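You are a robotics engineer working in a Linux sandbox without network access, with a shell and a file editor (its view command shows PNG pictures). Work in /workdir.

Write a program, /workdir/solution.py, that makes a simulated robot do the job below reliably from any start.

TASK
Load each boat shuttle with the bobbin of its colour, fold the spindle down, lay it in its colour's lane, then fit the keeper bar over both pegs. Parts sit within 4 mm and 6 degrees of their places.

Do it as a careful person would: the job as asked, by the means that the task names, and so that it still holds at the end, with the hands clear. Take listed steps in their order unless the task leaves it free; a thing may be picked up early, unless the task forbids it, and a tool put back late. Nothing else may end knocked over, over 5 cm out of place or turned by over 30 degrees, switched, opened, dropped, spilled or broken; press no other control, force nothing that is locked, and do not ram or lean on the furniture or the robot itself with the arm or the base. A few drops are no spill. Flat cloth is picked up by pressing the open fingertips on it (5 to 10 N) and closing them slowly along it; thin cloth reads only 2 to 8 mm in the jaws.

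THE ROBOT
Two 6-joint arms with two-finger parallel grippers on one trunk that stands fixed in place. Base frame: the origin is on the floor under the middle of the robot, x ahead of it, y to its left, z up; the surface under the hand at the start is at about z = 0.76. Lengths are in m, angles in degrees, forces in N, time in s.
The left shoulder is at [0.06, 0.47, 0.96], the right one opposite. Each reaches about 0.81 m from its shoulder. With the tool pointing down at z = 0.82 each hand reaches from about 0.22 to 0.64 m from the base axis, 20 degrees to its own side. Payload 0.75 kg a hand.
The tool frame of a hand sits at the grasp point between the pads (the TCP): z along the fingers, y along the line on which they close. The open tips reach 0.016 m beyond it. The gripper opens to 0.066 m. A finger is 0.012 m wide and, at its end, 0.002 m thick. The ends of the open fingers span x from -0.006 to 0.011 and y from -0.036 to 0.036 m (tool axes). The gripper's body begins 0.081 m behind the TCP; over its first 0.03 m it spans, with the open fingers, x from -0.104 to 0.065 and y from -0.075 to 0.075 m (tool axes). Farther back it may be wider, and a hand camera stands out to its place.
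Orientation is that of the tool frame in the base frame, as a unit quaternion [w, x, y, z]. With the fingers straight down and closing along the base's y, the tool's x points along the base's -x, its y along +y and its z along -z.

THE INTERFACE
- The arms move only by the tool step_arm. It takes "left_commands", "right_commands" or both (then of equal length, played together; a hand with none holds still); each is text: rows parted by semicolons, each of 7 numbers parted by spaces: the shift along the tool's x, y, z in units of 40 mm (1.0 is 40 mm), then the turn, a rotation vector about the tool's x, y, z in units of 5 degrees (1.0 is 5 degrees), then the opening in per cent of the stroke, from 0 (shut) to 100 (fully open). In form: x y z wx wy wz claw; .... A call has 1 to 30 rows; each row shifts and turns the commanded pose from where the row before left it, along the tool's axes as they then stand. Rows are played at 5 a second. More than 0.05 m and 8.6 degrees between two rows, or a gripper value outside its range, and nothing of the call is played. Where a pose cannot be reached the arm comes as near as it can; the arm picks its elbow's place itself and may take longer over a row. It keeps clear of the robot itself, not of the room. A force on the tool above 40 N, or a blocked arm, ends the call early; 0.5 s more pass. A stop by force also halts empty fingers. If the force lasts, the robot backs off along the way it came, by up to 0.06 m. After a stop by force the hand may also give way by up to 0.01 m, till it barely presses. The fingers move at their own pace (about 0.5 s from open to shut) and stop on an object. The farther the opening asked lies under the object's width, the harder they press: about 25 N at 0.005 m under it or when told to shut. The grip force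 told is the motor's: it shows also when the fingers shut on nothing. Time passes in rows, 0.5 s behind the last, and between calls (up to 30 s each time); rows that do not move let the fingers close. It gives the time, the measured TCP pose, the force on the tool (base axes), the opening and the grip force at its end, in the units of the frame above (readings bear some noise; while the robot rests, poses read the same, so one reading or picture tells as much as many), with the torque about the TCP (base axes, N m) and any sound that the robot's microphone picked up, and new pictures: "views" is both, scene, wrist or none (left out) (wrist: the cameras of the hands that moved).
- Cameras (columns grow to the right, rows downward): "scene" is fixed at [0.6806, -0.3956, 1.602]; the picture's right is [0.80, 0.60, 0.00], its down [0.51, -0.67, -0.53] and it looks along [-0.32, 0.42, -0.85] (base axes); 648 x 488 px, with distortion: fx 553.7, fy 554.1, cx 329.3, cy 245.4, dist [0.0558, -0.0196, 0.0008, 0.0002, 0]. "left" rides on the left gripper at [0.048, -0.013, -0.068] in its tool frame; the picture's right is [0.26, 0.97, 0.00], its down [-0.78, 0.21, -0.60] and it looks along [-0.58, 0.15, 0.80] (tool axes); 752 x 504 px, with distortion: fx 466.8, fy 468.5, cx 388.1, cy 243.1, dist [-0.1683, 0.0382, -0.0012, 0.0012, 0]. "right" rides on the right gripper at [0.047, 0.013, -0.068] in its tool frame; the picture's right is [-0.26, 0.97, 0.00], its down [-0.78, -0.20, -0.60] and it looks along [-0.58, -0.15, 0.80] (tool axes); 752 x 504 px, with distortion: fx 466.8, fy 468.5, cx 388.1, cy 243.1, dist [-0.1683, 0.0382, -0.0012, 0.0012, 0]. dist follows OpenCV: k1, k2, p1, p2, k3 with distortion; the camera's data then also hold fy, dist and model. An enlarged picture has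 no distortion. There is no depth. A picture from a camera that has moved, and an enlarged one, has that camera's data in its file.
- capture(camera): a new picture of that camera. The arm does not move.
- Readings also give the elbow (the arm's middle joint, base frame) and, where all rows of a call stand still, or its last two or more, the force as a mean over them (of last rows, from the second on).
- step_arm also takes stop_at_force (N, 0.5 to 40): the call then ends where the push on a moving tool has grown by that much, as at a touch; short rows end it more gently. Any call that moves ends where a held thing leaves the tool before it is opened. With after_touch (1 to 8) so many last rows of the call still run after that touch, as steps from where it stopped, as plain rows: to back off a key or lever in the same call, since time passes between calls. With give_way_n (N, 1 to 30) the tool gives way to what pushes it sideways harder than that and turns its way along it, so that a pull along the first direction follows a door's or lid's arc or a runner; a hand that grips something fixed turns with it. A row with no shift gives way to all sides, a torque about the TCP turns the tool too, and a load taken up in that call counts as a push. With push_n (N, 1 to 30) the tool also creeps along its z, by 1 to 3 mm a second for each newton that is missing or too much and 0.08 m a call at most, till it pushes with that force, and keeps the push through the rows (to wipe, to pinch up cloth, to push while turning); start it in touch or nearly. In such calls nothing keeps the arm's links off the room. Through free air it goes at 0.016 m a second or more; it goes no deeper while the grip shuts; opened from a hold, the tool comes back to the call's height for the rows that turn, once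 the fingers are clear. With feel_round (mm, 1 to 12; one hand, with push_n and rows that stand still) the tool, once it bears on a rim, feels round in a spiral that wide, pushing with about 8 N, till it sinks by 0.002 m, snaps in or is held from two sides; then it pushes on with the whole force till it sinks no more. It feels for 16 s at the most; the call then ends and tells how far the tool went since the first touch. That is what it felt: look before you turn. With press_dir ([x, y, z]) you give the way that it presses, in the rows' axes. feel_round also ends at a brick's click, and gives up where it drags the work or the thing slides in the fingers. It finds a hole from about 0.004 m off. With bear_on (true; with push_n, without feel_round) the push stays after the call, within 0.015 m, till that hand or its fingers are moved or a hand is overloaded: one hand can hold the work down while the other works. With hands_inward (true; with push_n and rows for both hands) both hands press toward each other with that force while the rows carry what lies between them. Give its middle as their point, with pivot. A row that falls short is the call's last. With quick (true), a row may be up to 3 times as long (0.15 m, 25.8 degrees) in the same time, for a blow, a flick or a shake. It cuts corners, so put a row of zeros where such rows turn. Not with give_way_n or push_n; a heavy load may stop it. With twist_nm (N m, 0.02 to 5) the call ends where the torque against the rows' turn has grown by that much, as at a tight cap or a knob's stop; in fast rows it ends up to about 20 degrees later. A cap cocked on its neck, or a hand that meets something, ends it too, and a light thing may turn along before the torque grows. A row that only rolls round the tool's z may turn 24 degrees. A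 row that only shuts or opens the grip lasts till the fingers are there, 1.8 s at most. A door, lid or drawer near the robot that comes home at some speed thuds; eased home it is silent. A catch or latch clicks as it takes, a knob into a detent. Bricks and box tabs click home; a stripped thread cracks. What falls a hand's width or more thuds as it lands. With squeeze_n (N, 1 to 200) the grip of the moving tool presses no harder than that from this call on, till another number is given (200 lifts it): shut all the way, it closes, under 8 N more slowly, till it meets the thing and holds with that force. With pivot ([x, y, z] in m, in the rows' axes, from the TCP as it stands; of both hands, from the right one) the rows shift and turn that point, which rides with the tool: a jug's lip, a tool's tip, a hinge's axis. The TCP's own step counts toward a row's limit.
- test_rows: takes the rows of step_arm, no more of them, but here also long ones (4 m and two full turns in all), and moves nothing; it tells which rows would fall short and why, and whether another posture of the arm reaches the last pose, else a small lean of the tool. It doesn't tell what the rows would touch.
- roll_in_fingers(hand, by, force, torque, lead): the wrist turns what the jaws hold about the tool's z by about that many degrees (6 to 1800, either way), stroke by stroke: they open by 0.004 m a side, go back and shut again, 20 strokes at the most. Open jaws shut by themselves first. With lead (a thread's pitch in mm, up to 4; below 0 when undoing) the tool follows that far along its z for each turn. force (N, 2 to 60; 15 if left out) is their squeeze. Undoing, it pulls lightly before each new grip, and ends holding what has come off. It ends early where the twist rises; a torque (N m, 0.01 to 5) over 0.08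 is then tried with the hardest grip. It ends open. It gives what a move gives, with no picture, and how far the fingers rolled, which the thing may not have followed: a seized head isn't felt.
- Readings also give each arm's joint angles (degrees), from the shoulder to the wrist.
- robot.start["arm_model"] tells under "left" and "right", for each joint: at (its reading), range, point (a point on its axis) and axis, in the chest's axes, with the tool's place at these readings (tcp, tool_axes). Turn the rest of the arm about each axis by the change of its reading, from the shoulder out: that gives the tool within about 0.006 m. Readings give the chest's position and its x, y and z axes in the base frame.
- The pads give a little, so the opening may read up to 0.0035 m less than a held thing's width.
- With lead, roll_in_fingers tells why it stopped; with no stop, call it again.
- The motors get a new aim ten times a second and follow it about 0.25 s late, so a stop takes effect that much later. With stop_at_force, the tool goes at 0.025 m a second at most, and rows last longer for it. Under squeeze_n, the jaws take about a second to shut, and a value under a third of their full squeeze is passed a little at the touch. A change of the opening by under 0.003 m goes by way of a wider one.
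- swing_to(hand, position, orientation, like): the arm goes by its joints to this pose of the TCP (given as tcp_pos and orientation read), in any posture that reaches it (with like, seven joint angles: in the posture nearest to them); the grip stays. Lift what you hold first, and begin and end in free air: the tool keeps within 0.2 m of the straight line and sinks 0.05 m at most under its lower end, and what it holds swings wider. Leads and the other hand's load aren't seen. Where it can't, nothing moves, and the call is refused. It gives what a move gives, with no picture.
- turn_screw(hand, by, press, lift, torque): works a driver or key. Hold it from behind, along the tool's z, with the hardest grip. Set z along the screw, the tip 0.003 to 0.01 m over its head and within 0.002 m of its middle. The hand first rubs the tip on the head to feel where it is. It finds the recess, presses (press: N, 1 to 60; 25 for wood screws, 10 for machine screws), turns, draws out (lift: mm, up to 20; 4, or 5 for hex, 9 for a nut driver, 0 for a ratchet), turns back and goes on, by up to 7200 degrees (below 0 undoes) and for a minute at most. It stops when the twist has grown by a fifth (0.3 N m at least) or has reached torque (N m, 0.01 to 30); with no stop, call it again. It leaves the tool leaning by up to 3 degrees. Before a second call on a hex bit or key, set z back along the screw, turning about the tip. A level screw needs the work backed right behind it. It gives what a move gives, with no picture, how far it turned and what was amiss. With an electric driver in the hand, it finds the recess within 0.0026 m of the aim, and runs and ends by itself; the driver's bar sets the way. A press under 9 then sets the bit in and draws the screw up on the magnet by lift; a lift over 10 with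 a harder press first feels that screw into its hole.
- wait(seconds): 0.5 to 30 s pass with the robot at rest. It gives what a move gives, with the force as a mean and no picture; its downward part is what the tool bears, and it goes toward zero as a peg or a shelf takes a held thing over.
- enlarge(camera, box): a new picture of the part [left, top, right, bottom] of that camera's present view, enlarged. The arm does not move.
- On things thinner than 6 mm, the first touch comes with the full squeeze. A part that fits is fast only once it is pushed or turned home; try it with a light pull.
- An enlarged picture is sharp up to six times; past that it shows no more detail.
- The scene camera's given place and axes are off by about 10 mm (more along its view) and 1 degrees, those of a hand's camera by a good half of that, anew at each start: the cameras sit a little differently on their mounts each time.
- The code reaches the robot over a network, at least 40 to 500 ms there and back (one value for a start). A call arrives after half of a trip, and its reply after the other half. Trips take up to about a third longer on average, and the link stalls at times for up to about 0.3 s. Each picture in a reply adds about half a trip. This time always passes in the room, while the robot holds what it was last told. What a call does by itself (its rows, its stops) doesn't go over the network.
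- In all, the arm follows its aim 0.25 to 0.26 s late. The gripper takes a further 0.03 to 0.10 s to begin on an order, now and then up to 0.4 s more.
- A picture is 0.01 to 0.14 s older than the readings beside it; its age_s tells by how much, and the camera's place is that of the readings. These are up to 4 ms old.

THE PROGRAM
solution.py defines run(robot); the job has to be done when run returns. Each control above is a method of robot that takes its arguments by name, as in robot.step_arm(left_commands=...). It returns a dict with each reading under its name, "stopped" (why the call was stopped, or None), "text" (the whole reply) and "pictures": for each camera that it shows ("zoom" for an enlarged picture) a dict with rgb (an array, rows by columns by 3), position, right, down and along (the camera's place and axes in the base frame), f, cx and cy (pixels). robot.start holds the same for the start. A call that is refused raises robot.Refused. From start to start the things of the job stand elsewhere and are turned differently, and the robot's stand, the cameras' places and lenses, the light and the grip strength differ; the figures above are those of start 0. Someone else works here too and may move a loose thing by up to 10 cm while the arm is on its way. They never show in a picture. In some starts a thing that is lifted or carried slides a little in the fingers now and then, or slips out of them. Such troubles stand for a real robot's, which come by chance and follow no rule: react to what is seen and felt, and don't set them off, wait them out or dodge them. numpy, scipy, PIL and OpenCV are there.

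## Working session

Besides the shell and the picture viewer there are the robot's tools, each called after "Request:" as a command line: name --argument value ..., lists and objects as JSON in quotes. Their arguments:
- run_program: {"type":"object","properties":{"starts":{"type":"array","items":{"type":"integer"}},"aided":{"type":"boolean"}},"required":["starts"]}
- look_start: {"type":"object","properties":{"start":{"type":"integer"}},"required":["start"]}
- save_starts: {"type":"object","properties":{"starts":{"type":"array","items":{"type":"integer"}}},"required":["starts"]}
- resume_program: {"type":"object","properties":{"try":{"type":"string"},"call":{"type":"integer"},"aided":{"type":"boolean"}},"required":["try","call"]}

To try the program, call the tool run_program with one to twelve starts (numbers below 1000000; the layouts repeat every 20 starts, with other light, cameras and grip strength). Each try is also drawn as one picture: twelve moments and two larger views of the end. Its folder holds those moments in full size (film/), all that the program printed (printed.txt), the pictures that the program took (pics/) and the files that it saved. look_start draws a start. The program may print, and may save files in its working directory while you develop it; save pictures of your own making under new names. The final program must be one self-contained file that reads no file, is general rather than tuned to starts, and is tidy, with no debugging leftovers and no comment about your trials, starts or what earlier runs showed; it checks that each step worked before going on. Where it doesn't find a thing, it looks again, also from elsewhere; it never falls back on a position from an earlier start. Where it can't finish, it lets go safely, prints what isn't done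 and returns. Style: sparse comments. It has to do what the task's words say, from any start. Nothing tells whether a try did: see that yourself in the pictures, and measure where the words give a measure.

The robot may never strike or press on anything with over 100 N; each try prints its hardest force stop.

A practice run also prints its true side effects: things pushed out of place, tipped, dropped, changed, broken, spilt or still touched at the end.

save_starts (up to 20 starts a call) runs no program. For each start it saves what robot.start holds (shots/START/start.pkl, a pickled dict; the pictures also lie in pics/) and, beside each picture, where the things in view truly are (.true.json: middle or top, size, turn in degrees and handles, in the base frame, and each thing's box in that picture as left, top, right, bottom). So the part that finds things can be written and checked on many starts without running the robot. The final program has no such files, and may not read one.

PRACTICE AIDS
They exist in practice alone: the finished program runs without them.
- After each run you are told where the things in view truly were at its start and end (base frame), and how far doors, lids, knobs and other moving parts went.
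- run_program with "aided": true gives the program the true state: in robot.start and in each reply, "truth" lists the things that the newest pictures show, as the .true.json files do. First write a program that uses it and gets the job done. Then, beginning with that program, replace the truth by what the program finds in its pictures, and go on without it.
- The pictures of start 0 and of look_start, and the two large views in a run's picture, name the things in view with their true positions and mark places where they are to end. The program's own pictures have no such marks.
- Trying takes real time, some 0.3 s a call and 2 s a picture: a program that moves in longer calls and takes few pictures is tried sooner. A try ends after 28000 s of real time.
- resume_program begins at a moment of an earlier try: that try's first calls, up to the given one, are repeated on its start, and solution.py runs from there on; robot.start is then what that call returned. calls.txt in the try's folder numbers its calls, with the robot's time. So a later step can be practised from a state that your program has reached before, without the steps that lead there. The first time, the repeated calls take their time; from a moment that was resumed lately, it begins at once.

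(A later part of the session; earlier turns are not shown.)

```bash
cd /workdir && cat runs/027_start118/log.txt | cut -c1-220 | tail -120
```

```text
580  1276   pic left tesh[126/126 x8 0.7mm 1.0d] MISS:tesp
583  1286   pic left tesh[126/126 x2 0.5mm 0.5d] MISS:tesp
583  1286 gauged 90.36552595762988
584  1286   pic scene tesh[125/127 x2 0.1mm 0.4d]
586  1293   pic scene  MISS:tebo
587  1293   pic scene  MISS:tebo
588  1293   pic scene  MISS:tebo
589  1293   pic scene  MISS:tebo
590  1293   pic scene  MISS:tebo
591  1293   pic scene  MISS:tebo
592  1293   pic scene  MISS:tebo
593  1293   pic scene  MISS:tebo
594  1293   pic scene  MISS:tebo
595  1293   pic scene  MISS:tebo
596  1293   pic scene  MISS:tebo
598  1316   pic left  MISS:tebo
600  1321   pic left  MISS:tebo
602  1327   pic left  MISS:tebo
604  1330   pic left  MISS:tebo
607  1339   pic right  MISS:tebo
609  1343   pic right  MISS:tebo
612  1350   pic left  MISS:tebo
614  1353   pic left  MISS:tebo
617  1359   pic right  MISS:tebo
619  1362   pic right  MISS:tebo
619  1362 SETBACK load cannot find the teal bobbin
619  1362 recover
622  1368   pic scene ra[294/321 x5 0.6mm 0.1d] yesh[23/24 x0 0.8mm 0.3d] tesh[125/127 x2 0.6mm 0.5d] push[126/126 x6 0.6mm 0.5d] pubo[48/62 x2 0.3mm 0.2d] ba[127/136 x4 0.6mm 0.0d] hid:yebo MISS:tebo
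622  1368 load teal bobbin
623  1368   pic scene tesh[125/127 x2 0.1mm 0.4d]
624  1368   pic scene tesh[125/127 x2 0.1mm 0.4d] MISS:tesp
626  1375   pic left tesh[126/126 x8 0.7mm 1.0d] MISS:tesp
629  1386   pic left tesh[126/126 x2 0.4mm 0.5d] MISS:tesp
629  1386 gauged 90.36554785368983
630  1386   pic scene tesh[125/127 x2 0.1mm 0.4d]
632  1393   pic scene  MISS:tebo
633  1393   pic scene  MISS:tebo
634  1393   pic scene  MISS:tebo
635  1393   pic scene  MISS:tebo
636  1393   pic scene  MISS:tebo
637  1393   pic scene  MISS:tebo
638  1393   pic scene  MISS:tebo
639  1393   pic scene  MISS:tebo
640  1393   pic scene  MISS:tebo
641  1393   pic scene  MISS:tebo
642  1393   pic scene  MISS:tebo
644  1414   pic left  MISS:tebo
646  1419   pic left  MISS:tebo
648  1424   pic left  MISS:tebo
650  1428   pic left  MISS:tebo
653  1436   pic right  MISS:tebo
655  1441   pic right  MISS:tebo
658  1447   pic left  MISS:tebo
660  1451   pic left  MISS:tebo
663  1457   pic right  MISS:tebo
665  1460   pic right  MISS:tebo
665  1460 SETBACK load cannot find the teal bobbin
665  1460 recover
668  1465   pic scene ra[293/321 x5 0.6mm 0.1d] yesh[23/24 x0 0.8mm 0.3d] tesh[125/127 x3 0.6mm 0.5d] push[126/126 x6 0.6mm 0.5d] pubo[48/62 x3 0.3mm 0.2d] ba[126/136 x4 0.6mm 0.0d] hid:yebo MISS:tebo
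668  1465 load teal bobbin
669  1465   pic scene tesh[125/127 x2 0.1mm 0.4d]
670  1465   pic scene tesh[125/127 x1 0.1mm 0.4d] MISS:tesp
672  1473   pic left tesh[126/126 x8 0.7mm 1.0d] MISS:tesp
675  1484   pic left tesh[126/126 x4 0.6mm 0.5d] MISS:tesp
675  1484 gauged 90.36551954385449
676  1484   pic scene tesh[125/127 x1 0.1mm 0.4d]
678  1490   pic scene  MISS:tebo
679  1490   pic scene  MISS:tebo
680  1490   pic scene  MISS:tebo
681  1490   pic scene  MISS:tebo
682  1490   pic scene  MISS:tebo
683  1490   pic scene  MISS:tebo
684  1490   pic scene  MISS:tebo
685  1490   pic scene  MISS:tebo
686  1490   pic scene  MISS:tebo
687  1490   pic scene  MISS:tebo
688  1490   pic scene  MISS:tebo
690  1510   pic left  MISS:tebo
692  1515   pic left  MISS:tebo
694  1520   pic left  MISS:tebo
696  1524   pic left  MISS:tebo
699  1532   pic right  MISS:tebo
701  1537   pic right  MISS:tebo
704  1543   pic left  MISS:tebo
706  1546   pic left  MISS:tebo
709  1552   pic right  MISS:tebo
711  1556   pic right  MISS:tebo
711  1556 SETBACK load cannot find the teal bobbin
711  1556 recover
714  1561   pic scene ra[295/321 x5 0.6mm 0.1d] yesh[23/24 x0 0.7mm 0.3d] tesh[125/127 x3 0.6mm 0.5d] push[126/126 x6 0.6mm 0.5d] pubo[64/79 x22 0.8mm 1.1d] ba[126/136 x4 0.6mm 0.0d] hid:yebo MISS:tebo
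714  1561 survey
715  1561   pic scene ra[294/321 x5 0.6mm 0.1d] yesh[23/24 x0 0.7mm 0.3d] tesh[125/127 x2 0.6mm 0.5d] push[126/126 x6 0.6mm 0.5d] pubo[63/83 x22 1.1mm 1.3d] ba[125/136 x4 0.6mm 0.0d] hid:yebo MISS:tebo
716  1561   pic scene ra[308/320 x1 0.5mm 0.1d] yesh[22/24 x5 1.5mm 0.3d] tesh[127/127 x1 0.2mm 0.4d] push[126/126 x2 0.3mm 0.4d]
717  1561   pic scene ra[304/320 x0 0.2mm 0.1d] pubo[49/61 x0 0.1mm 0.1d] ba[131/136 x0 0.1mm 0.0d] hid:yebo
718  1561   pic scene  hid:yebo
719  1561   pic scene  hid:yebo MISS:tebo
720  1561   pic scene  hid:yebo
722  1572   pic left  hid:yebo MISS:tebo
724  1575   pic scene  hid:yebo MISS:tebo
725  1575   pic scene  hid:yebo MISS:tebo
726  1575   pic scene  hid:yebo MISS:tebo
727  1575   pic scene  hid:yebo MISS:tebo
728  1575   pic scene  hid:yebo MISS:tebo
729  1575   pic scene  hid:yebo MISS:tebo
730  1575   pic scene  hid:yebo MISS:tebo
731  1575   pic scene  hid:yebo MISS:tebo
732  1575   pic scene  hid:yebo MISS:tebo
733  1575   pic scene  hid:yebo MISS:tebo
735  1592   pic left  hid:yebo MISS:tebo
737  1596   pic left  hid:yebo MISS:tebo
739  1600   pic left  hid:yebo MISS:tebo
741  1603   pic left  hid:yebo MISS:tebo
743  1608   pic left  hid:yebo MISS:tebo
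745  1612   pic left  hid:yebo MISS:tebo
748  1622   pic right  hid:yebo MISS:tebo
750  1626   pic right  hid:yebo MISS:tebo
752  1630   pic right  hid:yebo MISS:tebo
754  1633   pic right  hid:yebo MISS:tebo
754  1633 SETBACK survey cannot find the yellow bobbin or the teal bobbin
754  1633 END cpu 602 pics 406
```

```bash
cd /workdir && grep -v ' pic ' runs/027_start118/log.txt | cut -c1-200 | head -150
```

```text
  0     0 survey
 41    80 load yellow bobbin
 44    80 pick left yellow bobbin yellow shuttle
 49    93   settle 0 [ 0.43  0.92 -0.92]
 50    95   grip (0,) -> 19.7 21.2 tilt 20 q [58. 35. 84.  2. 40. -3.]
 59   110   settle 0 [-0.67 -0.33  0.91]
 60   112 depth 7 [[ 2.76 -0.83  0.36]] [-5.6, -0.1, -1.4]
 61   113 depth 25 [[ 1.11 -0.23 -1.53]] [1.0, 0.9, 2.4]
 62   115 depth 55 [[-0.69  0.03 -1.19]] [0.8, 0.6, 3.1]
 63   116 depth 84 [[ 0.55 -0.57  0.39]] [1.4, -0.2, 2.5]
 65   118   grip (29,) -> 28.8 0.1 tilt 19 q [  8.   7. 128. -25.  39.  82.]
 67   120 seat [-0.03 -0.19 12.39] -0.04449044021160713
 67   120 fold yellow spindle
 73   129   settle 0 [-0.37 -0.13 -0.37]
 75   131 fold 30 27.73950367525134 [[-0.04 -0.58  0.34]] [-7.1, 1.0, 0.4]
 77   134 fold 65 64.54988834646674 [[ 1.58 -1.62 -0.2 ]] [-7.0, 0.2, 1.3]
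 78   138 fold 93 89.99999999999999 [[1.27 0.02 3.41]] [-10.3, 0.8, 11.9]
 80   139 folded 90.78488219549136 [ 0.42 -0.21 12.95]
 80   139 load teal bobbin
 83   139 pick left teal bobbin teal shuttle
 91   155   settle 3 [ 0.62 -0.65  0.72]
 92   156   grip (0,) -> 19.8 20.6 tilt 20 q [ 53.  42.  70.   5.  47. -12.]
102   172   settle 2 [-0.76  0.18 -0.92]
103   173 depth 7 [[ 0.43 -0.47  0.05]] [-5.1, 2.8, -0.7]
104   174 depth 25 [[ 1.13 -0.29  0.91]] [-0.6, -1.4, 2.8]
105   176 depth 55 [[-0.23 -1.58  0.84]] [1.8, 0.1, 3.4]
106   177 depth 84 [[-0.23 -1.51 -0.31]] [1.1, 0.1, 2.1]
108   179   grip (29,) -> 29.0 0.0 tilt 20 q [ 27.  12. 120. -22.  36.  60.]
110   180 seat [ 0.11 -0.22 13.57] -0.07424365872743358
110   180 fold teal spindle
117   188   settle 1 [-1.16 -0.07 -0.42]
119   191 fold 30 29.361372798019328 [[2.31 0.42 1.87]] [6.8, -1.0, -1.9]
121   194 fold 65 63.33463951367358 [[ 1.86 -0.41  2.64]] [1.5, 0.2, 1.8]
122   196 fold 93 89.99999999999999 [[ 1.92 -0.71  2.42]] [1.5, 1.3, 4.5]
124   197 folded 90.32473477798375 [ 1.03 -0.19 12.32]
124   197 load purple bobbin
127   197 pick left purple bobbin purple shuttle
135   212   settle 3 [ 1.04  0.1  -0.16]
136   214   grip (0,) -> 20.1 21.0 tilt 30 q [49. 46. 66.  5. 37. -8.]
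146   230   settle 1 [ 0.7  -0.13  1.03]
147   231 depth 7 [[-0.89 -0.08 -0.66]] [-5.9, 2.3, 1.0]
148   233 depth 25 [[-0.7  -1.23 -0.28]] [0.3, 0.0, 3.1]
149   234 depth 55 [[ 0.5  -1.1  -0.63]] [2.1, -0.1, 3.8]
150   236 depth 84 [[ 0.52 -1.25 -0.79]] [1.1, -0.5, 3.3]
152   238   grip (29,) -> 29.0 0.1 tilt 29 q [ 21.  15. 118. -40.  40.  93.]
154   240 seat [ 0.08  0.88 12.58] -0.13067172362527438
154   240 fold purple spindle
161   252   settle 1 [-1.6  -0.32 -2.08]
163   254 fold 30 28.51423241522441 [[1.83 0.06 1.71]] [7.0, 0.3, -2.1]
165   257 fold 65 64.60136917555899 [[ 1.22 -0.8   0.38]] [-2.0, 0.7, 1.4]
166   261 fold 93 89.99999999999999 [[ 2.25 -0.86  3.31]] [0.5, 1.1, 6.4]
168   262 folded 90.29622205623338 [ 0.66  0.36 11.43]
168   262 lay teal shuttle
169   262 pick left teal shuttle rack
177   276   settle 3 [ 1.01  0.04 -0.08]
178   278   grip (0,) -> 35.1 21.3 tilt 0 q [ 21.  23. 115.   2.  40.  15.]
189   293   settle 3 [-0.09  0.28  0.58 -0.24 -0.87  1.13]
190   294 stage (-2.5, 7) [ -2.33  -3.49   7.39 -10.18   1.22  -0.23] [-4.8, 6.2, 0.8]
191   295 stage (2, 7) [  0.71   0.43   7.59 -10.21   1.31  -0.21] [1.8, 0.0, -0.8]
192   298 stage (2, 3, 0.3) [ 1.63  0.33  0.89 -2.99  0.43 -0.01] [8.5, -7.8, -3.3]
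193   299 stage (0.5, -0.5, 0) [ 1.13  0.48 -0.14 -0.26  0.19 -0.03] [5.3, -6.6, 0.0]
194   299 held [ 1.12  0.5  -0.12 -0.33  0.19 -0.03]
195   301   grip (45,) -> 45.3 0.0 tilt 0 q [45. 41. 78.  2. 59. 35.]
198   304 laid [ 1.35  0.79 -0.16 -0.15 -0.04 -0.  ] 0.29435274364499797
198   304 lay purple shuttle
200   304 pick left purple shuttle rack
208   319   settle 3 [-0.49 -0.56  0.32]
209   320   grip (0,) -> 35.1 20.5 tilt 1 q [  9.  25. 113.   3.  42.  10.]
218   335   settle 1 [-1.18  0.27 -1.01 -1.21  0.23 -0.08]
219   336 stage (-2.5, 7) [-1.7  -4.6   5.92 -9.34  0.76  0.11] [-6.5, 3.9, 0.5]
220   337 stage (2, 7) [ 1.51 -0.23  6.01 -9.47  0.78  0.07] [7.9, -5.0, -4.9]
221   340 stage (2, 3, 0.3) [ 1.51 -0.04  2.56 -2.96  0.6   0.66] [6.5, -4.5, -4.5]
222   341 stage (0.5, -0.5, 0) [ 0.98  0.48  0.   -0.44  0.04  0.27] [1.4, -1.9, 0.3]
223   341 held [ 0.96  0.48  0.03 -0.42 -0.02  0.3 ]
224   343   grip (45,) -> 45.5 0.0 tilt 1 q [33. 32. 96.  3. 51. 25.]
227   346 laid [ 0.89  0.56 -0.04  0.03  0.    0.47] -0.5968146986823726
227   346 lay yellow shuttle
229   346 pick left yellow shuttle rack
234   357   settle 0 [ 0.62  0.76 -1.62]
235   359   grip (0,) -> 35.6 21.5 tilt 1 q [ -2.  27. 109.   2.  43.  -8.]
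238   365 LET GO Shuttle [0.45 0.24 0.89]
242   372 SETBACK lay the yellow shuttle slipped out of the fingers
242   372 recover
245   380 lay yellow shuttle
248   380 OVERTURNED yellow shuttle 1
248   380 SETBACK lay the yellow shuttle lies overturned
248   380 recover
249   380 turn_up yellow shuttle
263   421 OVERTURNED yellow shuttle 2
263   421 pick left yellow shuttle rack
270   483   settle 2 [-0.7   0.48 -0.4 ]
271   484   grip (0,) -> 35.1 21.0 tilt 1 q [45. 41. 78.  2. 61. 36.]
273   486 set_down left yellow shuttle
281   511   grip (45,) -> 45.4 0.1 tilt 53 q [-16.  24. 145. 100.  50.  99.]
287   523 OVERTURNED yellow shuttle 1
287   523 turn_up yellow shuttle
296   557 OVERTURNED yellow shuttle 1
296   557 pick left yellow shuttle rack
302   594   settle 1 [-0.76 -0.5  -0.15]
303   595   grip (0,) -> 25.5 20.9 tilt 14 q [ 19.  24. 106.  16.  40.  36.]
305   597 set_down left yellow shuttle
311   613   grip (35,) -> 34.5 0.1 tilt 46 q [ 37.  23. 129. -74.  45.  63.]
316   620 OVERTURNED yellow shuttle 2
316   620 turn_up yellow shuttle
317   620 pick left yellow shuttle rack
324   643   settle 2 [-0.03  0.02 -0.52]
325   644   grip (0,) -> 35.3 21.1 tilt 3 q [ 19.  20. 112.   3.  47. -15.]
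327   646 set_down left yellow shuttle
335   670   grip (45,) -> 45.1 0.0 tilt 54 q [-17.  24. 144.  97.  51. 102.]
341   682 OVERTURNED yellow shuttle 1
341   682 turn_up yellow shuttle
346   710 OVERTURNED yellow shuttle 2
347   710 OVERTURNED yellow shuttle 2
347   710 pick left yellow shuttle rack
355   745   settle 3 [-0.54 -0.68  0.12]
356   746   grip (0,) -> 0.2 16.6 tilt 7 q [  6.  17. 118.  11.  40.  29.]
357   748   grip (48,) -> 48.6 0.0 tilt 7 q [  6.  17. 118.  11.  40.  29.]
357   748 SETBACK pick the fingers missed the yellow shuttle
357   748 recover
360   752 turn_up yellow shuttle
362   752 OVERTURNED yellow shuttle 1
362   752 pick left yellow shuttle rack
383   824 OVERTURNED yellow shuttle 2
384   830 SETBACK pick the left hand finds no grasp on the yellow shuttle
384   830 recover
387   835 turn_up yellow shuttle
388   835 pick left yellow shuttle rack
393   850   settle 0 [0.7  0.37 0.27]
394   852   grip (0,) -> 35.4 21.1 tilt 1 q [ 17.  23. 114.   1.  43.  47.]
396   854 set_down left yellow shuttle
402   874 STOPPED stopped in row 6 (left hand): the force on the tool passed its limit at 41 N (the readings are from after the stop); the commanded pose is now the measured one
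402   874 SETBACK set_down the left arm stopped: stopped in row 6 (left hand): the force on the tool passed its limit at 41 N (the readings are from after the stop); the commanded pose is now the meas
402   874 recover
406   890 set_down left yellow shuttle
410   900 STOPPED stopped in row 4 (left hand): the force on the tool passed its limit at 46 N (the readings are from after the stop); the commanded pose is now the measured one
410   900 SETBACK set_down the left arm stopped: stopped in row 4 (left hand): the force on the tool passed its limit at 46 N (the readings are from after the stop); the commanded pose is now the meas
410   900 set_down left yellow shuttle
414   906 STOPPED stopped in row 3 (left hand): the force on the tool passed its limit at 42 N (the readings are from after the stop); the commanded pose is now the measured one
414   906 SETBACK set_down the left arm stopped: stopped in row 3 (left hand): the force on the tool passed its limit at 42 N (the readings are from after the stop); the commanded pose is now the meas
414   906 set_down left yellow shuttle
418   912 STOPPED stopped in row 7 (left hand): the force on the tool passed its limit at 52 N (the readings are from after the stop); the commanded pose is now the measured one
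418   912 SETBACK set_down the left arm stopped: stopped in row 7 (left hand): the force on the tool passed its limit at 52 N (the readings are from after the stop); the commanded pose is now the meas
418   912 survey
475  1052 SETBACK survey cannot find the teal shuttle or the yellow bobbin or the teal bobbin
475  1052 set_down left yellow shuttle
482  1067   grip (45,) -> 44.9 0.0 tilt 13 q [  1.  19. 121.  21.  40.  14.]
483  1068 load teal bobbin
491  1090 gauged 90.36512634684021
527  1164 SETBACK load cannot find the teal bobbin
527  1164 recover
```

```bash
cd /workdir && cat dev/p7_job.py dev/p8_steps.py
```

```text
# ---------------------------------------------------------------- handling

def backed(tool, distance=55):
    """The pose from which the tool comes in."""
    return frame(unit(Z - tool[:3, 2]) * distance * MM) @ tool


class Hands:
    """Getting about, looking, taking and leaving."""

    def __init__(self, robot):
        self.robot, self.world = robot, World(robot)
        self.left, self.right = self.world.arms
        self.calibrated, self.origins, self.whim = [], {}, 0
        self.berths = {arm: self.berth(arm) for arm in self.world.arms}

    # ------------------------------------------------------------ getting about

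    def travel(self, arm, tool):
        angles = arm.posture(tool)
        if angles is None:
            raise Setback(f"the {arm.side} arm cannot reach")
        arm.follow(Surroundings(self.world, arm).route(angles), 20 if self.world.load_of(arm) else 32)

    def berth(self, arm):
        """The resting pose that hides least of the table from the scene camera."""
        shoulder = arm.linkage.pivots[1]
        field = lattice(np.linspace(0.28, 0.56, 8), np.linspace(-0.32, 0.5, 22), (TABLE,))
        spots = [frame((*shoulder[:2], TABLE)) @ spin(-Z * inwards * DEG * np.sign(shoulder[1])) @ shift(reach, 0, height) @ pointing(0)
                 for reach, inwards, height in ((220, 0, 280), (150, 0, 380), (220, 45, 380))]
        return min(spots, key=lambda spot: hidden(self.world.scene_camera.pose[:3, 3], field, arm.solids(arm.posture(spot))).sum())

    def park(self, but=None):
        for arm, berth in self.berths.items():
            if arm is not but and length(gap(berth, arm.tool.pose)[:3]) > 40 * MM:
                self.travel(arm, berth)

    def cost(self, around, tool, opening, lift, margin=0):
        """How awkward a tool pose is, with the ways to it from behind and from lift mm above; infinite if it can't be had."""
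        arm = around.arm
        angles = arm.posture(tool) if tool[2, 2] < -0.3 else None
        if angles is None:
            return np.inf
        postures = angles, arm.linkage.solve(raised(tool, lift), angles), arm.posture(backed(tool))
        if any(posture is None for posture in postures):
            return np.inf
        fingers, body = around.clearance(angles, opening)
        if fingers < 0.5 + margin or body < 4 + margin:
            return np.inf
        slack = min(map(arm.linkage.slack, postures)) / DEG
        blind = hidden(self.world.scene_camera.pose[:3, 3], raised(tool, -40)[None, :3, 3], arm.solids(angles, opening))[0]
        return max(0, 20 - slack) + 2 * max(0, 4 - fingers) + max(0, 18 - body) + 6 * blind + abs(angles[5]) + abs(angles[3])

    def choose(self, arm, part, goals, lift):
        """The best grasp for taking the part and setting it at one of the goals, or None. Whim varies the choice."""
        around = Surroundings(self.world, arm, [part])
        options = [(penalty + DICE.uniform(0, self.whim) + self.cost(around, part.pose @ grasp, part.opening, 50), grasp)
                   for penalty, grasp in part.grasps()]
        least, best = np.inf, None
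        for cost, grasp in sorted(options, key=lambda option: option[0]):
            if cost >= least:
                break
            cost += min(self.cost(around, goal @ end @ grasp, part.width + 8, lift) for goal in goals for end in part.ends)
            if cost < least:
                least, best = cost, grasp
        return best

    def best_seat(self, arm, part, base, seats, lift):
        """The seat on base that the arm can best bring the held part to."""
        around = Surroundings(self.world, arm)
        costs = [self.cost(around, base.pose @ seat @ inverse(part.local), part.width + 5, lift, -2) for seat in seats]
        if np.isinf(min(costs)):
            self.put_away(arm)
            raise Setback(f"the {part.name} cannot be brought to its place as it was held")
        return seats[np.argmin(costs)]

    # ------------------------------------------------------------ finding things

    def aim_camera(self, arm, point, swing=0, tilt=0):
        """Turns the hand camera on a point, if it can; swing is the view's turn away from the arm's direction."""
        self.park(but=arm)
        ray = np.array((0.35, -0.35, 1) if self.world.load_of(arm) else (0, -0.2, 1))
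        if not self.world.load_of(arm):
            arm.open_to(OPEN)
        target = carry(arm.camera.local, unit(ray) * 0.26)
        around = Surroundings(self.world, arm)
        for share, lean in itertools.product((1, 0.5), (0, 12, -12, 24, 36)):
            azimuth = heading(point - arm.linkage.pivots[1]) + share * swing * DEG
            tool = frame(point) @ pointing(azimuth, (tilt + lean) * DEG) @ inverse(frame(target))
            angles = arm.posture(tool)
            if angles is not None and around.least(angles) > 30 and tool[2, 3] > TABLE + 0.12:
                self.travel(arm, tool)
                return True
        return False

    def look_at(self, point, parts):
        arm = min(self.world.arms, key=lambda arm: length(point - arm.linkage.pivots[1]))
        return self.world.glance(arm, *parts) if self.aim_camera(arm, point) else {}

    def calibrate(self, arm):
        """Shows the hand camera, from several sides, parts that the scene camera has just seen."""
        world = self.world
        if arm in self.calibrated:
            return
        self.find(world.rack)
        near = min((part for part in world.loose if part.found and part is not world.bar and not world.holder(part)),
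                   key=lambda part: length(part.pose[:3, 3] - arm.linkage.pivots[1]))
        for part, swing, tilt in ((world.rack, 0, 10), (world.rack, 70, -10), (world.rack, -60, 0),
                                  (near, 0, 0), (near, 70, -10), (near, -60, 15)):
            if self.aim_camera(arm, part.pose[:3, 3], swing, tilt):
                world.glance(arm, part, witnessed=world.scan(part))
        self.calibrated.append(arm)

    def looks(self, parts):
        """Ever more thorough looks for the parts; each gives those that it shows."""
        world = self.world

        def known():
            return (part for part in list(parts) if part in parts and part.found)

        for part in known():
            yield world.inspect(*[p for p in known() if length(p.pose[:3, 3] - part.pose[:3, 3]) < 0.12])
        self.park()
        yield world.scan(*parts)
        for part in known():
            yield world.inspect(part)
        for part in known():
            yield self.look_at(part.pose[:3, 3], parts)
        for part in parts:
            if part.parent is None or part.missed and not world.holder(part):
                world.leave(part)
                part.missed = True
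        self.park()
        spots = sorted(lattice((0.36, 0.54), np.arange(-0.28, 0.5, 0.18), (TABLE,)), key=lambda spot: length(spot - parts[0].pose[:3, 3]))
        for spot in spots:
            yield world.zoom(spot + lattice((-0.16, 0.16), (-0.16, 0.16), (0,)), *parts)
        for spot in spots:
            yield self.look_at(spot, parts)

    def find(self, *parts):
        missing = list(parts)
        for seen in itertools.chain([{}], self.looks(missing)):
            missing[:] = [part for part in missing if part not in seen]
            if not missing:
                return
        for part in missing:
            if part.parent is None:
                part.lose()
        raise Setback("cannot find the " + " or the ".join(part.name for part in missing))

    def find_upright(self, *parts):
        self.find(*parts)
        for part in parts:
            if part.quarter:
                raise Setback(f"the {part.name} lies overturned")

    def look_across(self, part, point, *wanted):
        """Looks at the long side of the part till the last thing wanted shows."""
        arm = self.left
        across = ((heading(part.pose[:3, 0]) - heading(point - arm.linkage.pivots[1])) / DEG + 90) % 180
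        for swing in sorted((across, across - 180), key=abs):
            if self.aim_camera(arm, point, swing, 25) and wanted[-1] in self.world.glance(arm, *wanted):
                return

    def watch(self, arm, *parts):
        """Looks with both cameras, and stops if a part is not where it should show."""
        seen = self.world.inspect(*parts)
        seen |= self.world.glance(arm, *parts, witnessed=seen)
        for part in parts:
            if part.missed and part not in seen and not self.world.holder(part):
                raise Setback(f"the {part.name} is not where it was")
        self.check_hold(arm)
        return seen

    # ------------------------------------------------------------ taking and leaving

    def check_hold(self, arm):
        part = self.world.load_of(arm)
        if part is not None and arm.opening < part.width - 6:
            self.world.leave(part)
            part.lose()
            raise Setback(f"the {part.name} slipped out of the fingers")

    def pick(self, arm, part, base, seats, lift):
        """Takes the part so that it can be brought to one of the seats on base."""
        world = self.world
        self.calibrate(arm)
        self.park(but=arm)
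        for _ in range(4):
            grasp = self.choose(arm, part, [base.pose @ seat for seat in seats], lift)
            if grasp is None:
                raise Setback(f"the {arm.side} hand finds no grasp on the {part.name}")
            planned = part.pose @ grasp
            arm.open_to(part.opening)
            self.travel(arm, backed(planned))
            if part not in self.watch(arm, part):
                raise Setback(f"the {part.name} does not show")
            if length(carry(part.pose @ grasp, np.eye(3) * 0.08) - carry(planned, np.eye(3) * 0.08)).max() < 10 * MM:
                break
        else:
            raise Setback(f"the {part.name} does not stay put")
        self.calibrated.remove(arm)
        arm.go(backed(part.pose @ grasp, 25), part.pose @ grasp, pace=14)
        world.glance(arm, part)
        if length(arm.miss(part.pose @ grasp, [0 * X]))[0] > 10:
            raise Setback(f"the fingers did not get round the {part.name}")
        arm.settle(part.pose @ grasp, 1.3, tries=3)
        arm.grip(0)
        if not -5 < arm.opening - part.width < 2.5:
            arm.grip(part.opening)
            world.leave(part)
            part.lose()
            raise Setback(f"the fingers missed the {part.name}")
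        self.calibrated.append(arm)
        if part.round:
            if part.pose[2, 2] > 0.9 and part.pose[2, 3] > TABLE + 5 * MM:
                world.fixtures.append(carry(frame((*part.pose[:2, 3], TABLE)), [post(0, 4, 0, 38), post(0, 25, 0, 12)]))
            if grasp[2, 2] > 0:
                part.local = part.local @ part.ends[1]
        self.origins[part] = part.pose
        world.clamp(part, arm)
        arm.go(raised(arm.tool.pose, 45 if part.round else 32), pace=12, free=False)
        world.glance(arm, part)
        self.check_hold(arm)

    def take(self, part, base, seats, lift):
        """Gets the part upright into the left hand, with the right one's help if need be."""
        self.find_upright(*[p for p in (base, part) if not self.world.holder(p)])
        self.park(but=self.left)
        if part.parent is not self.left.tool:
            if self.world.holder(part) or self.choose(self.left, part, [base.pose @ seat for seat in seats], lift) is None:
                self.pass_over(part)
            self.pick(self.left, part, base, seats, lift)
        return self.best_seat(self.left, part, base, seats, lift)

    def turn_up(self, part):
        """Lets an overturned part topple on the table by a quarter turn or, for want of room, just moves it there."""
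        world = self.world
        if not world.holder(part):
            if part.quarter == 1 and part is not world.bar:
                part.placed = False
                self.look_across(part, part.pose[:3, 3], part)
            self.find(part)
            if not part.quarter:
                return
            for rest, arm in itertools.product((part.toppling(), part.lying), world.arms):
                spots = sorted(self.table_spots(part, rest), key=lambda spot: length(spot[:3, 3] - self.left.linkage.pivots[1]))
                spots = spots[::len(spots) // 30 + 1]
                self.park(but=arm)
                if spots and self.choose(arm, part, spots, 40) is not None:
                    break
            else:
                raise Setback(f"no hand can turn the {part.name} up")
            self.pick(arm, part, world.rack, inverse(world.rack.pose) @ spots, 40)
        self.set_down(world.holder(part), part, *(self.table_spots(part, rest) for rest in (part.toppling(), part.lying)))
        part.lose()
        self.find(part)

    def pass_over(self, part):
        """The right hand sets the part on the rack, where both hands reach."""
        rack, spots = self.world.rack, self.rack_spots(part)
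        if not spots:
            raise Setback(f"the left hand finds no grasp on the {part.name}")
        if part.parent is not self.right.tool:
            self.pick(self.right, part, rack, spots, 40)
        self.set_down(self.right, part, [rack.pose @ spot for spot in spots])
        self.park(but=self.left)
        self.find(part)

    def rack_spots(self, part, colours=COLOURS):
        """A bobbin stands in an empty lane of these colours; the bar lies on the laid shuttles."""
        world, rack = self.world, self.world.rack
        laid = [colour for colour in COLOURS if world.is_seated(world.shuttles[colour])]
        if not rack.found or isinstance(part, Shuttle) or part.quarter:
            return []
        if part.round:
            return [shift(rack.lanes[colour], y, rack.floor) @ spin(Z * azimuth * DEG)
                    for colour in colours if colour not in laid for y in (-60, 60) for azimuth in range(0, 360, 45)]

        def is_borne(spot):
            points = carry(spot, np.outer(np.arange(-100, 101, 4), X) * MM) / MM
            borne = (np.abs(points[:, :1] - [rack.lanes[colour] for colour in laid]) < 13).any(1) & (np.abs(points[:, 1]) < 75)
            return borne[:19].any() and borne[-19:].any() and room(carry(spot, part.skin), rack.solids[1:]) > 10 * MM

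        return list(filter(is_borne, [shift(x, y, rack.floor + 26.4) @ spin(Z * yaw * DEG)
                                      for x in (-56, -28, 0, 28, 56) for y in (-35, 0, 35) for yaw in range(0, 360, 15)]))

    def table_spots(self, part, rest):
        """Free places amid those where parts first lay."""
        bench, solids = ConvexHull(np.concatenate(self.world.bench)), self.world.solids_but(part)
        places = lattice(*[np.arange(low, high, 0.025) for low, high in zip(bench.min_bound, bench.max_bound)], (TABLE,))
        spots = [frame(place) @ spin(Z * yaw * DEG) @ rest for place in places for yaw in range(0, 360, 30)]

        def depth(points):
            return -(points.reshape(-1, 3)[:, :2] @ bench.equations[:, :2].T + bench.equations[:, 2]).max()

        return [spot for spot in spots if depth(spot[:3, 3]) > 45 * MM and depth(carry(spot, part.solids)) > 0
                and room(carry(spot, part.skin), solids) > 15 * MM]

    def set_down(self, arm, part, *choices):
        """Leaves the part at the handiest spot of the first list that has one."""
        self.park(but=arm)
        around = Surroundings(self.world, arm)
        for spots in choices:
            costs = [self.cost(around, raised(spot @ inverse(part.local), 7), part.width + 9, 40)
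                     + 40 * length(spot[:3, 3] - self.left.linkage.pivots[1]) for spot in spots]
            if min(costs, default=np.inf) < np.inf:
                break
        else:
            raise Setback(f"there is no room to set the {part.name} down")
        spot = spots[np.argmin(costs)]
        self.travel(arm, raised(spot @ inverse(part.local), 30))
        self.watch(arm, part)
        arm.go(raised(spot @ inverse(part.local), 6), pace=12)
        arm.go(raised(spot @ inverse(part.local), -0.5), pace=5, free=False)
        self.release(arm, part)

    def put_away(self, arm):
        part = self.world.load_of(arm)
        on_rack = [self.world.rack.pose @ spot for spot in self.rack_spots(part, [part.colour])]
        self.set_down(arm, part, on_rack, self.table_spots(part, part.lying), [] if part.round else [self.origins[part]])

    def release(self, arm, part, base=None):
        """If one finger lies over the part, the hand first draws off level, which helps the part to topple."""
        self.check_hold(arm)
        arm.grip(part.width + 9)
        self.world.leave(part, base)
        if abs(arm.tool.pose[2, 1]) > 0.5:
            arm.go(frame(-35 * MM * unit(arm.tool.pose[:3, 2] * (1, 1, 0))) @ arm.tool.pose, pace=7)
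        arm.go(backed(arm.tool.pose, 50), pace=14)

    def recover(self):
        """Gets the hands clear and looks at everything anew."""
        world = self.world
        world.upset = True
        for arm in world.arms:
            with suppress(Setback):
                self.check_hold(arm)
            part = world.load_of(arm)
            for height in (100, 60, 30):
                away = raised(arm.tool.pose, height) if part else backed(arm.tool.pose, height)
                if arm.tool.pose[2, 3] < TABLE + 0.19 and arm.line([away]):
                    arm.go(away, pace=12, free=False)
                    break
        self.park()
        world.scan(*world.loose)
        for spindle in world.spindles.values():
            spindle.missed = True


# ---------------------------------------------------------------- the job

Step = namedtuple("Step", "action part words")


class Job(Hands):
    def load(self, bobbin):
        world, arm = self.world, self.left
        spindle, shuttle = world.spindles[bobbin.colour], world.shuttles[bobbin.colour]
        self.find_upright(shuttle)
        if spindle.missed:
            world.inspect(shuttle, spindle)
            self.look_across(shuttle, carry(shuttle.pose, np.array([-35, 0, 55]) * MM), shuttle, spindle)
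            note("gauged", spindle.angle)
        seat = self.take(bobbin, shuttle, [spindle.local @ seat for seat in spindle.seats()], 95)

        def at(depth):
            return shuttle.pose @ seat @ shift(z=spindle.tip - spindle.collar - depth) @ inverse(bobbin.local)

        self.approach(arm, lambda: at(-20), shuttle, bobbin)
        arm.go(at(-5))
        self.watch(arm, shuttle, bobbin)
        mouth = [bobbin.local[:3, 3]]
        arm.settle(at(-3), 1, mouth)
        arm.creep(at(7), mouth, free=False)
        for depth in (7, 25, 55, 84):
            if depth > 7:
                arm.go(at(depth), pace=8, free=False)
            note("depth", depth, arm.miss(at(depth), mouth), arm.reply["left_contact_force"])
            if arm.miss(at(depth), mouth)[0, 2] > 5.5:
                raise Setback(f"the {bobbin.name} does not slide on")
        world.inspect(shuttle, bobbin)
        if length(arm.miss(at(84), mouth))[0] > 6 or shuttle.missed:
            raise Setback(f"the {bobbin.name} missed its spindle")
        self.release(arm, bobbin, spindle)
        world.thread(bobbin, spindle, shift(z=spindle.collar))
        spindle.loosen(spindle.free_play / 4)
        self.find(shuttle, bobbin)
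        note("seat", bobbin.local[:3, 3] / MM, spindle.angle)

    def fold(self, spindle):
        """Pushes the spindle down. If it is down or nearly so, also strokes the bobbin towards the hinge."""
        world, arm = self.world, self.left
        bobbin, shuttle = world.bobbins[spindle.colour], world.shuttles[spindle.colour]
        self.find_upright(shuttle)
        self.find(shuttle, bobbin)
        self.park(but=arm)
        around, start = Surroundings(world, arm, [shuttle]), spindle.angle

        def touch(angle, hold, off=0):
            """Tool pose with the leading corner of the fingertips on the bobbin's back."""
            corner = (shuttle.hinge @ spin(Y * angle * DEG) @ shift(-9.5 - off, 0, 78))[:3, 3]
            return shuttle.pose @ frame(corner) @ hold

        holds = [(abs(tilt) / 4, spin(-Y * tilt * DEG) @ shift(-6, 0, 16) @ half @ pointing(0))
                 for tilt in (0, 15, -15, 30, -30) for half in HALF_TURNS]
        cost, hold = min(((penalty + self.cost(around, touch(start, hold, 14), 7, 35) + self.cost(around, touch(90, hold), 7, 35), hold)
                          for penalty, hold in holds), key=lambda option: option[0])
        if np.isinf(cost):
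            raise Setback(f"the {spindle.name} is out of reach")
        arm.open_to(7)
        self.approach(arm, lambda: raised(touch(start, hold, 14), 35), shuttle, bobbin)
        arm.go(touch(start, hold, 12))
        arm.settle(touch(start, hold, 12), 2, tries=2)
        last = min(max(start, spindle.propped) + 6, 93) if bobbin.off_collar > 5 else 93
        ends = [end for end in (30, 65) if end > start] + [last]
        for begin, end in zip([start, *ends], ends):
            arm.go(*[touch(angle, hold) for angle in np.linspace(begin, end, 5)], pace=8, free=False)
            spindle.set_angle(min(end, 90), 15)
            if end < last:
                world.inspect(shuttle, bobbin)
            note("fold", end, spindle.angle, arm.miss(touch(end, hold), [0 * X]), arm.reply["left_contact_force"])
        if start >= 75:
            note("stroke from", _at := arm.tool.pose[:3, 3])
            arm.go(frame(-(20 * shuttle.pose[:3, 0] + 2.5 * Z) * MM) @ arm.tool.pose, pace=6, free=False)
            bobbin.loosen(bobbin.play)
            note("stroked", (arm.tool.pose[:3, 3] - _at) / MM, arm.reply["left_contact_force"])
        arm.go(raised(arm.tool.pose, 60))
        self.find(shuttle, bobbin)
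        note("folded", spindle.angle, bobbin.local[:3, 3] / MM)

    def lay(self, shuttle):
        world, arm, rack = self.world, self.left, self.world.rack
        others = [carry(p.pose, p.solids) for p in world.loose if p.found and p is not rack and not p.rides_on(shuttle)]
        if room(carry(rack.pose @ rack.seats(shuttle)[0], shuttle.skin), np.concatenate([NOTHING, *others])) < 0:
            raise Setback(f"something lies in the {shuttle.colour} lane")
        seat = self.take(shuttle, rack, rack.seats(shuttle), 50)

        def at(aside, height, lean=1):
            """With lean, one corner of the hull hangs lowest; aside is the shift towards that corner."""
            return (rack.pose @ seat @ shift(aside, aside, height) @ spin(lean * DEG * np.array([-9, 1.6, 0]))
                    @ inverse(shuttle.local))

        self.approach(arm, lambda: at(0, 45, 0), rack, shuttle)
        arm.go(at(-2.5, 16))
        self.watch(arm, rack, shuttle)
        ends = carry(shuttle.local, np.array([(-70, 0, 0), (70, 0, 0)]) * MM)
        arm.settle(at(-2.5, 13), 1.3, ends, tries=3)
        for stage in ((-2.5, 7), (2, 7), (2, 3, 0.3), (0.5, -0.5, 0)):
            if len(stage) == 2:
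                arm.creep(at(*stage), ends, free=False)
            else:
                arm.go(at(*stage), pace=5, free=False)
            note("stage", stage, untwist(inverse(rack.pose @ seat) @ shuttle.pose) / np.repeat([MM, DEG], 3), arm.reply["left_contact_force"])
        world.inspect(rack, shuttle)
        note("held", untwist(inverse(rack.pose @ seat) @ shuttle.pose) / np.repeat([MM, DEG], 3))
        self.release(arm, shuttle, rack)
        world.glance(arm, rack, shuttle)
        bobbin = world.bobbins[shuttle.colour]
        self.find(rack, shuttle, bobbin)
        note("laid", untwist(inverse(seat) @ shuttle.local) / np.repeat([MM, DEG], 3), bobbin.off_collar)
        for _ in range(2):
            if bobbin.rides_on(shuttle) and bobbin.off_collar > 2.5:
                self.fold(bobbin.parent)

    def fit_bar(self, bar):
        world, arm, rack = self.world, self.left, self.world.rack
        seat = self.take(bar, rack, rack.seats(bar), 50)

        def at(height):
            return rack.pose @ shift(z=height) @ seat @ inverse(bar.local)

        self.approach(arm, lambda: at(38), rack, bar)
        arm.go(at(26))
        self.watch(arm, rack, bar)
        holes = carry(bar.local, np.outer(rack.pegs, X) * MM)
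        arm.settle(at(24), 0.9, holes)
        arm.creep(at(14), holes, free=False)
        for height in (14, 0.5):
            if height < 14:
                arm.go(at(height), pace=5, free=False)
            note("height", height, arm.miss(at(height), holes).ravel(), arm.reply["left_contact_force"])
            if arm.miss(at(height), holes)[:, 2].mean() > 5:
                raise Setback("the bar does not slide over the pegs")
        self.release(arm, bar, rack)
        world.thread(bar, rack, seat)
        world.glance(arm, rack, bar)
        self.find(rack, bar)
        note("bar", untwist(inverse(seat) @ bar.local) / np.repeat([MM, DEG], 3))

    def approach(self, arm, tool, *parts):
        """Travels to the pose that tool() gives, again if the parts turn out to lie elsewhere."""
        for _ in range(3):
            planned = tool()
            self.travel(arm, planned)
            self.watch(arm, *parts)
            if length(gap(tool(), planned)[:3]) < 12 * MM and length(gap(tool(), planned)[3:]) < 10 * DEG:
                return
        raise Setback(f"the {parts[0].name} does not stay put")

    # ------------------------------------------------------------ what is done

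    def undone(self):
        """The next step for each colour, and for the bar."""
        world, steps = self.world, []
        for colour in COLOURS:
            bobbin, spindle, shuttle = world.bobbins[colour], world.spindles[colour], world.shuttles[colour]
            if shuttle.quarter:
                steps.append(Step(self.turn_up, shuttle, f"turn the {shuttle.name} upright"))
            elif bobbin.parent is not spindle:
                steps.append(Step(self.load, bobbin, f"load the {shuttle.name}"))
            elif spindle.angle < 86.5:
                steps.append(Step(self.fold, spindle, f"fold the {spindle.name} down"))
            elif not world.is_seated(shuttle):
                steps.append(Step(self.lay, shuttle, f"lay the {shuttle.name} in its lane"))
        if world.bar.quarter:
            steps.append(Step(self.turn_up, world.bar, "turn the keeper bar upright"))
        elif not world.is_seated(world.bar):
            steps.append(Step(self.fit_bar, world.bar, "fit the keeper bar"))
        return steps

    def next_step(self, tries):
        """What is in a hand comes first and the bar last; a step that keeps failing waits for the others.
        Things are taken in an order in which none is carried over the others."""
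        def rank(step):
            towards = self.world.rack.pose[:3, 3] if step.action == self.lay else self.left.linkage.pivots[1]
            return (not self.world.holder(step.part), tries[step] // 2,
                    (self.turn_up, self.fold, self.load, self.lay, self.fit_bar).index(step.action),
                    length(step.part.pose[:3, 3] - towards))

        steps = self.undone()
        if not steps or steps[-1].part is not self.world.bar:
            return None
        return min([step for step in steps[:-1] or steps if tries[step] < TRIES], key=rank, default=None)

    def perform(self, step):
        for arm in self.world.arms:
            if self.world.load_of(arm) not in (None, step.part):
                self.put_away(arm)
        step.action(step.part)

    def attempt(self, action, *arguments):
        try:
            action(*arguments)
            return True
        except (Setback, self.robot.Refused) as trouble:
            print(f"Setback: {trouble}")
            return False

    def survey(self):
        """With the hands out of the way, looks at all parts."""
        world = self.world
        self.park()
        seen = world.scan(*world.loose)
        for group in (world.shuttles.values(), [world.bar, *world.bobbins.values()]):
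            parts = [part for part in (world.rack, *group) if part.found]
            seen |= world.inspect(*parts) if parts else {}
        self.find(*[part for part in world.loose if part not in seen])

    def work(self):
        world, tries = self.world, Counter()
        self.attempt(self.survey)
        for arm in (self.right, self.left):
            self.attempt(self.calibrate, arm)
        while step := self.next_step(tries):
            self.whim = 8 * max(tries[step] - 1, 0)
            tries[step] += 1
            if not self.attempt(self.perform, step):
                any(self.attempt(self.recover) for _ in range(2))
            if not self.next_step(tries):
                for arm in world.arms:
                    any(not world.load_of(arm) or self.attempt(self.put_away, arm) for _ in range(3))
                self.attempt(self.survey)
        words = [step.words for step in self.undone()]
        print("Not done: " + "; ".join(words) if words else "All three shuttles are loaded and laid, and the bar is fitted.")


def run(robot):
    Job(robot).work()
```

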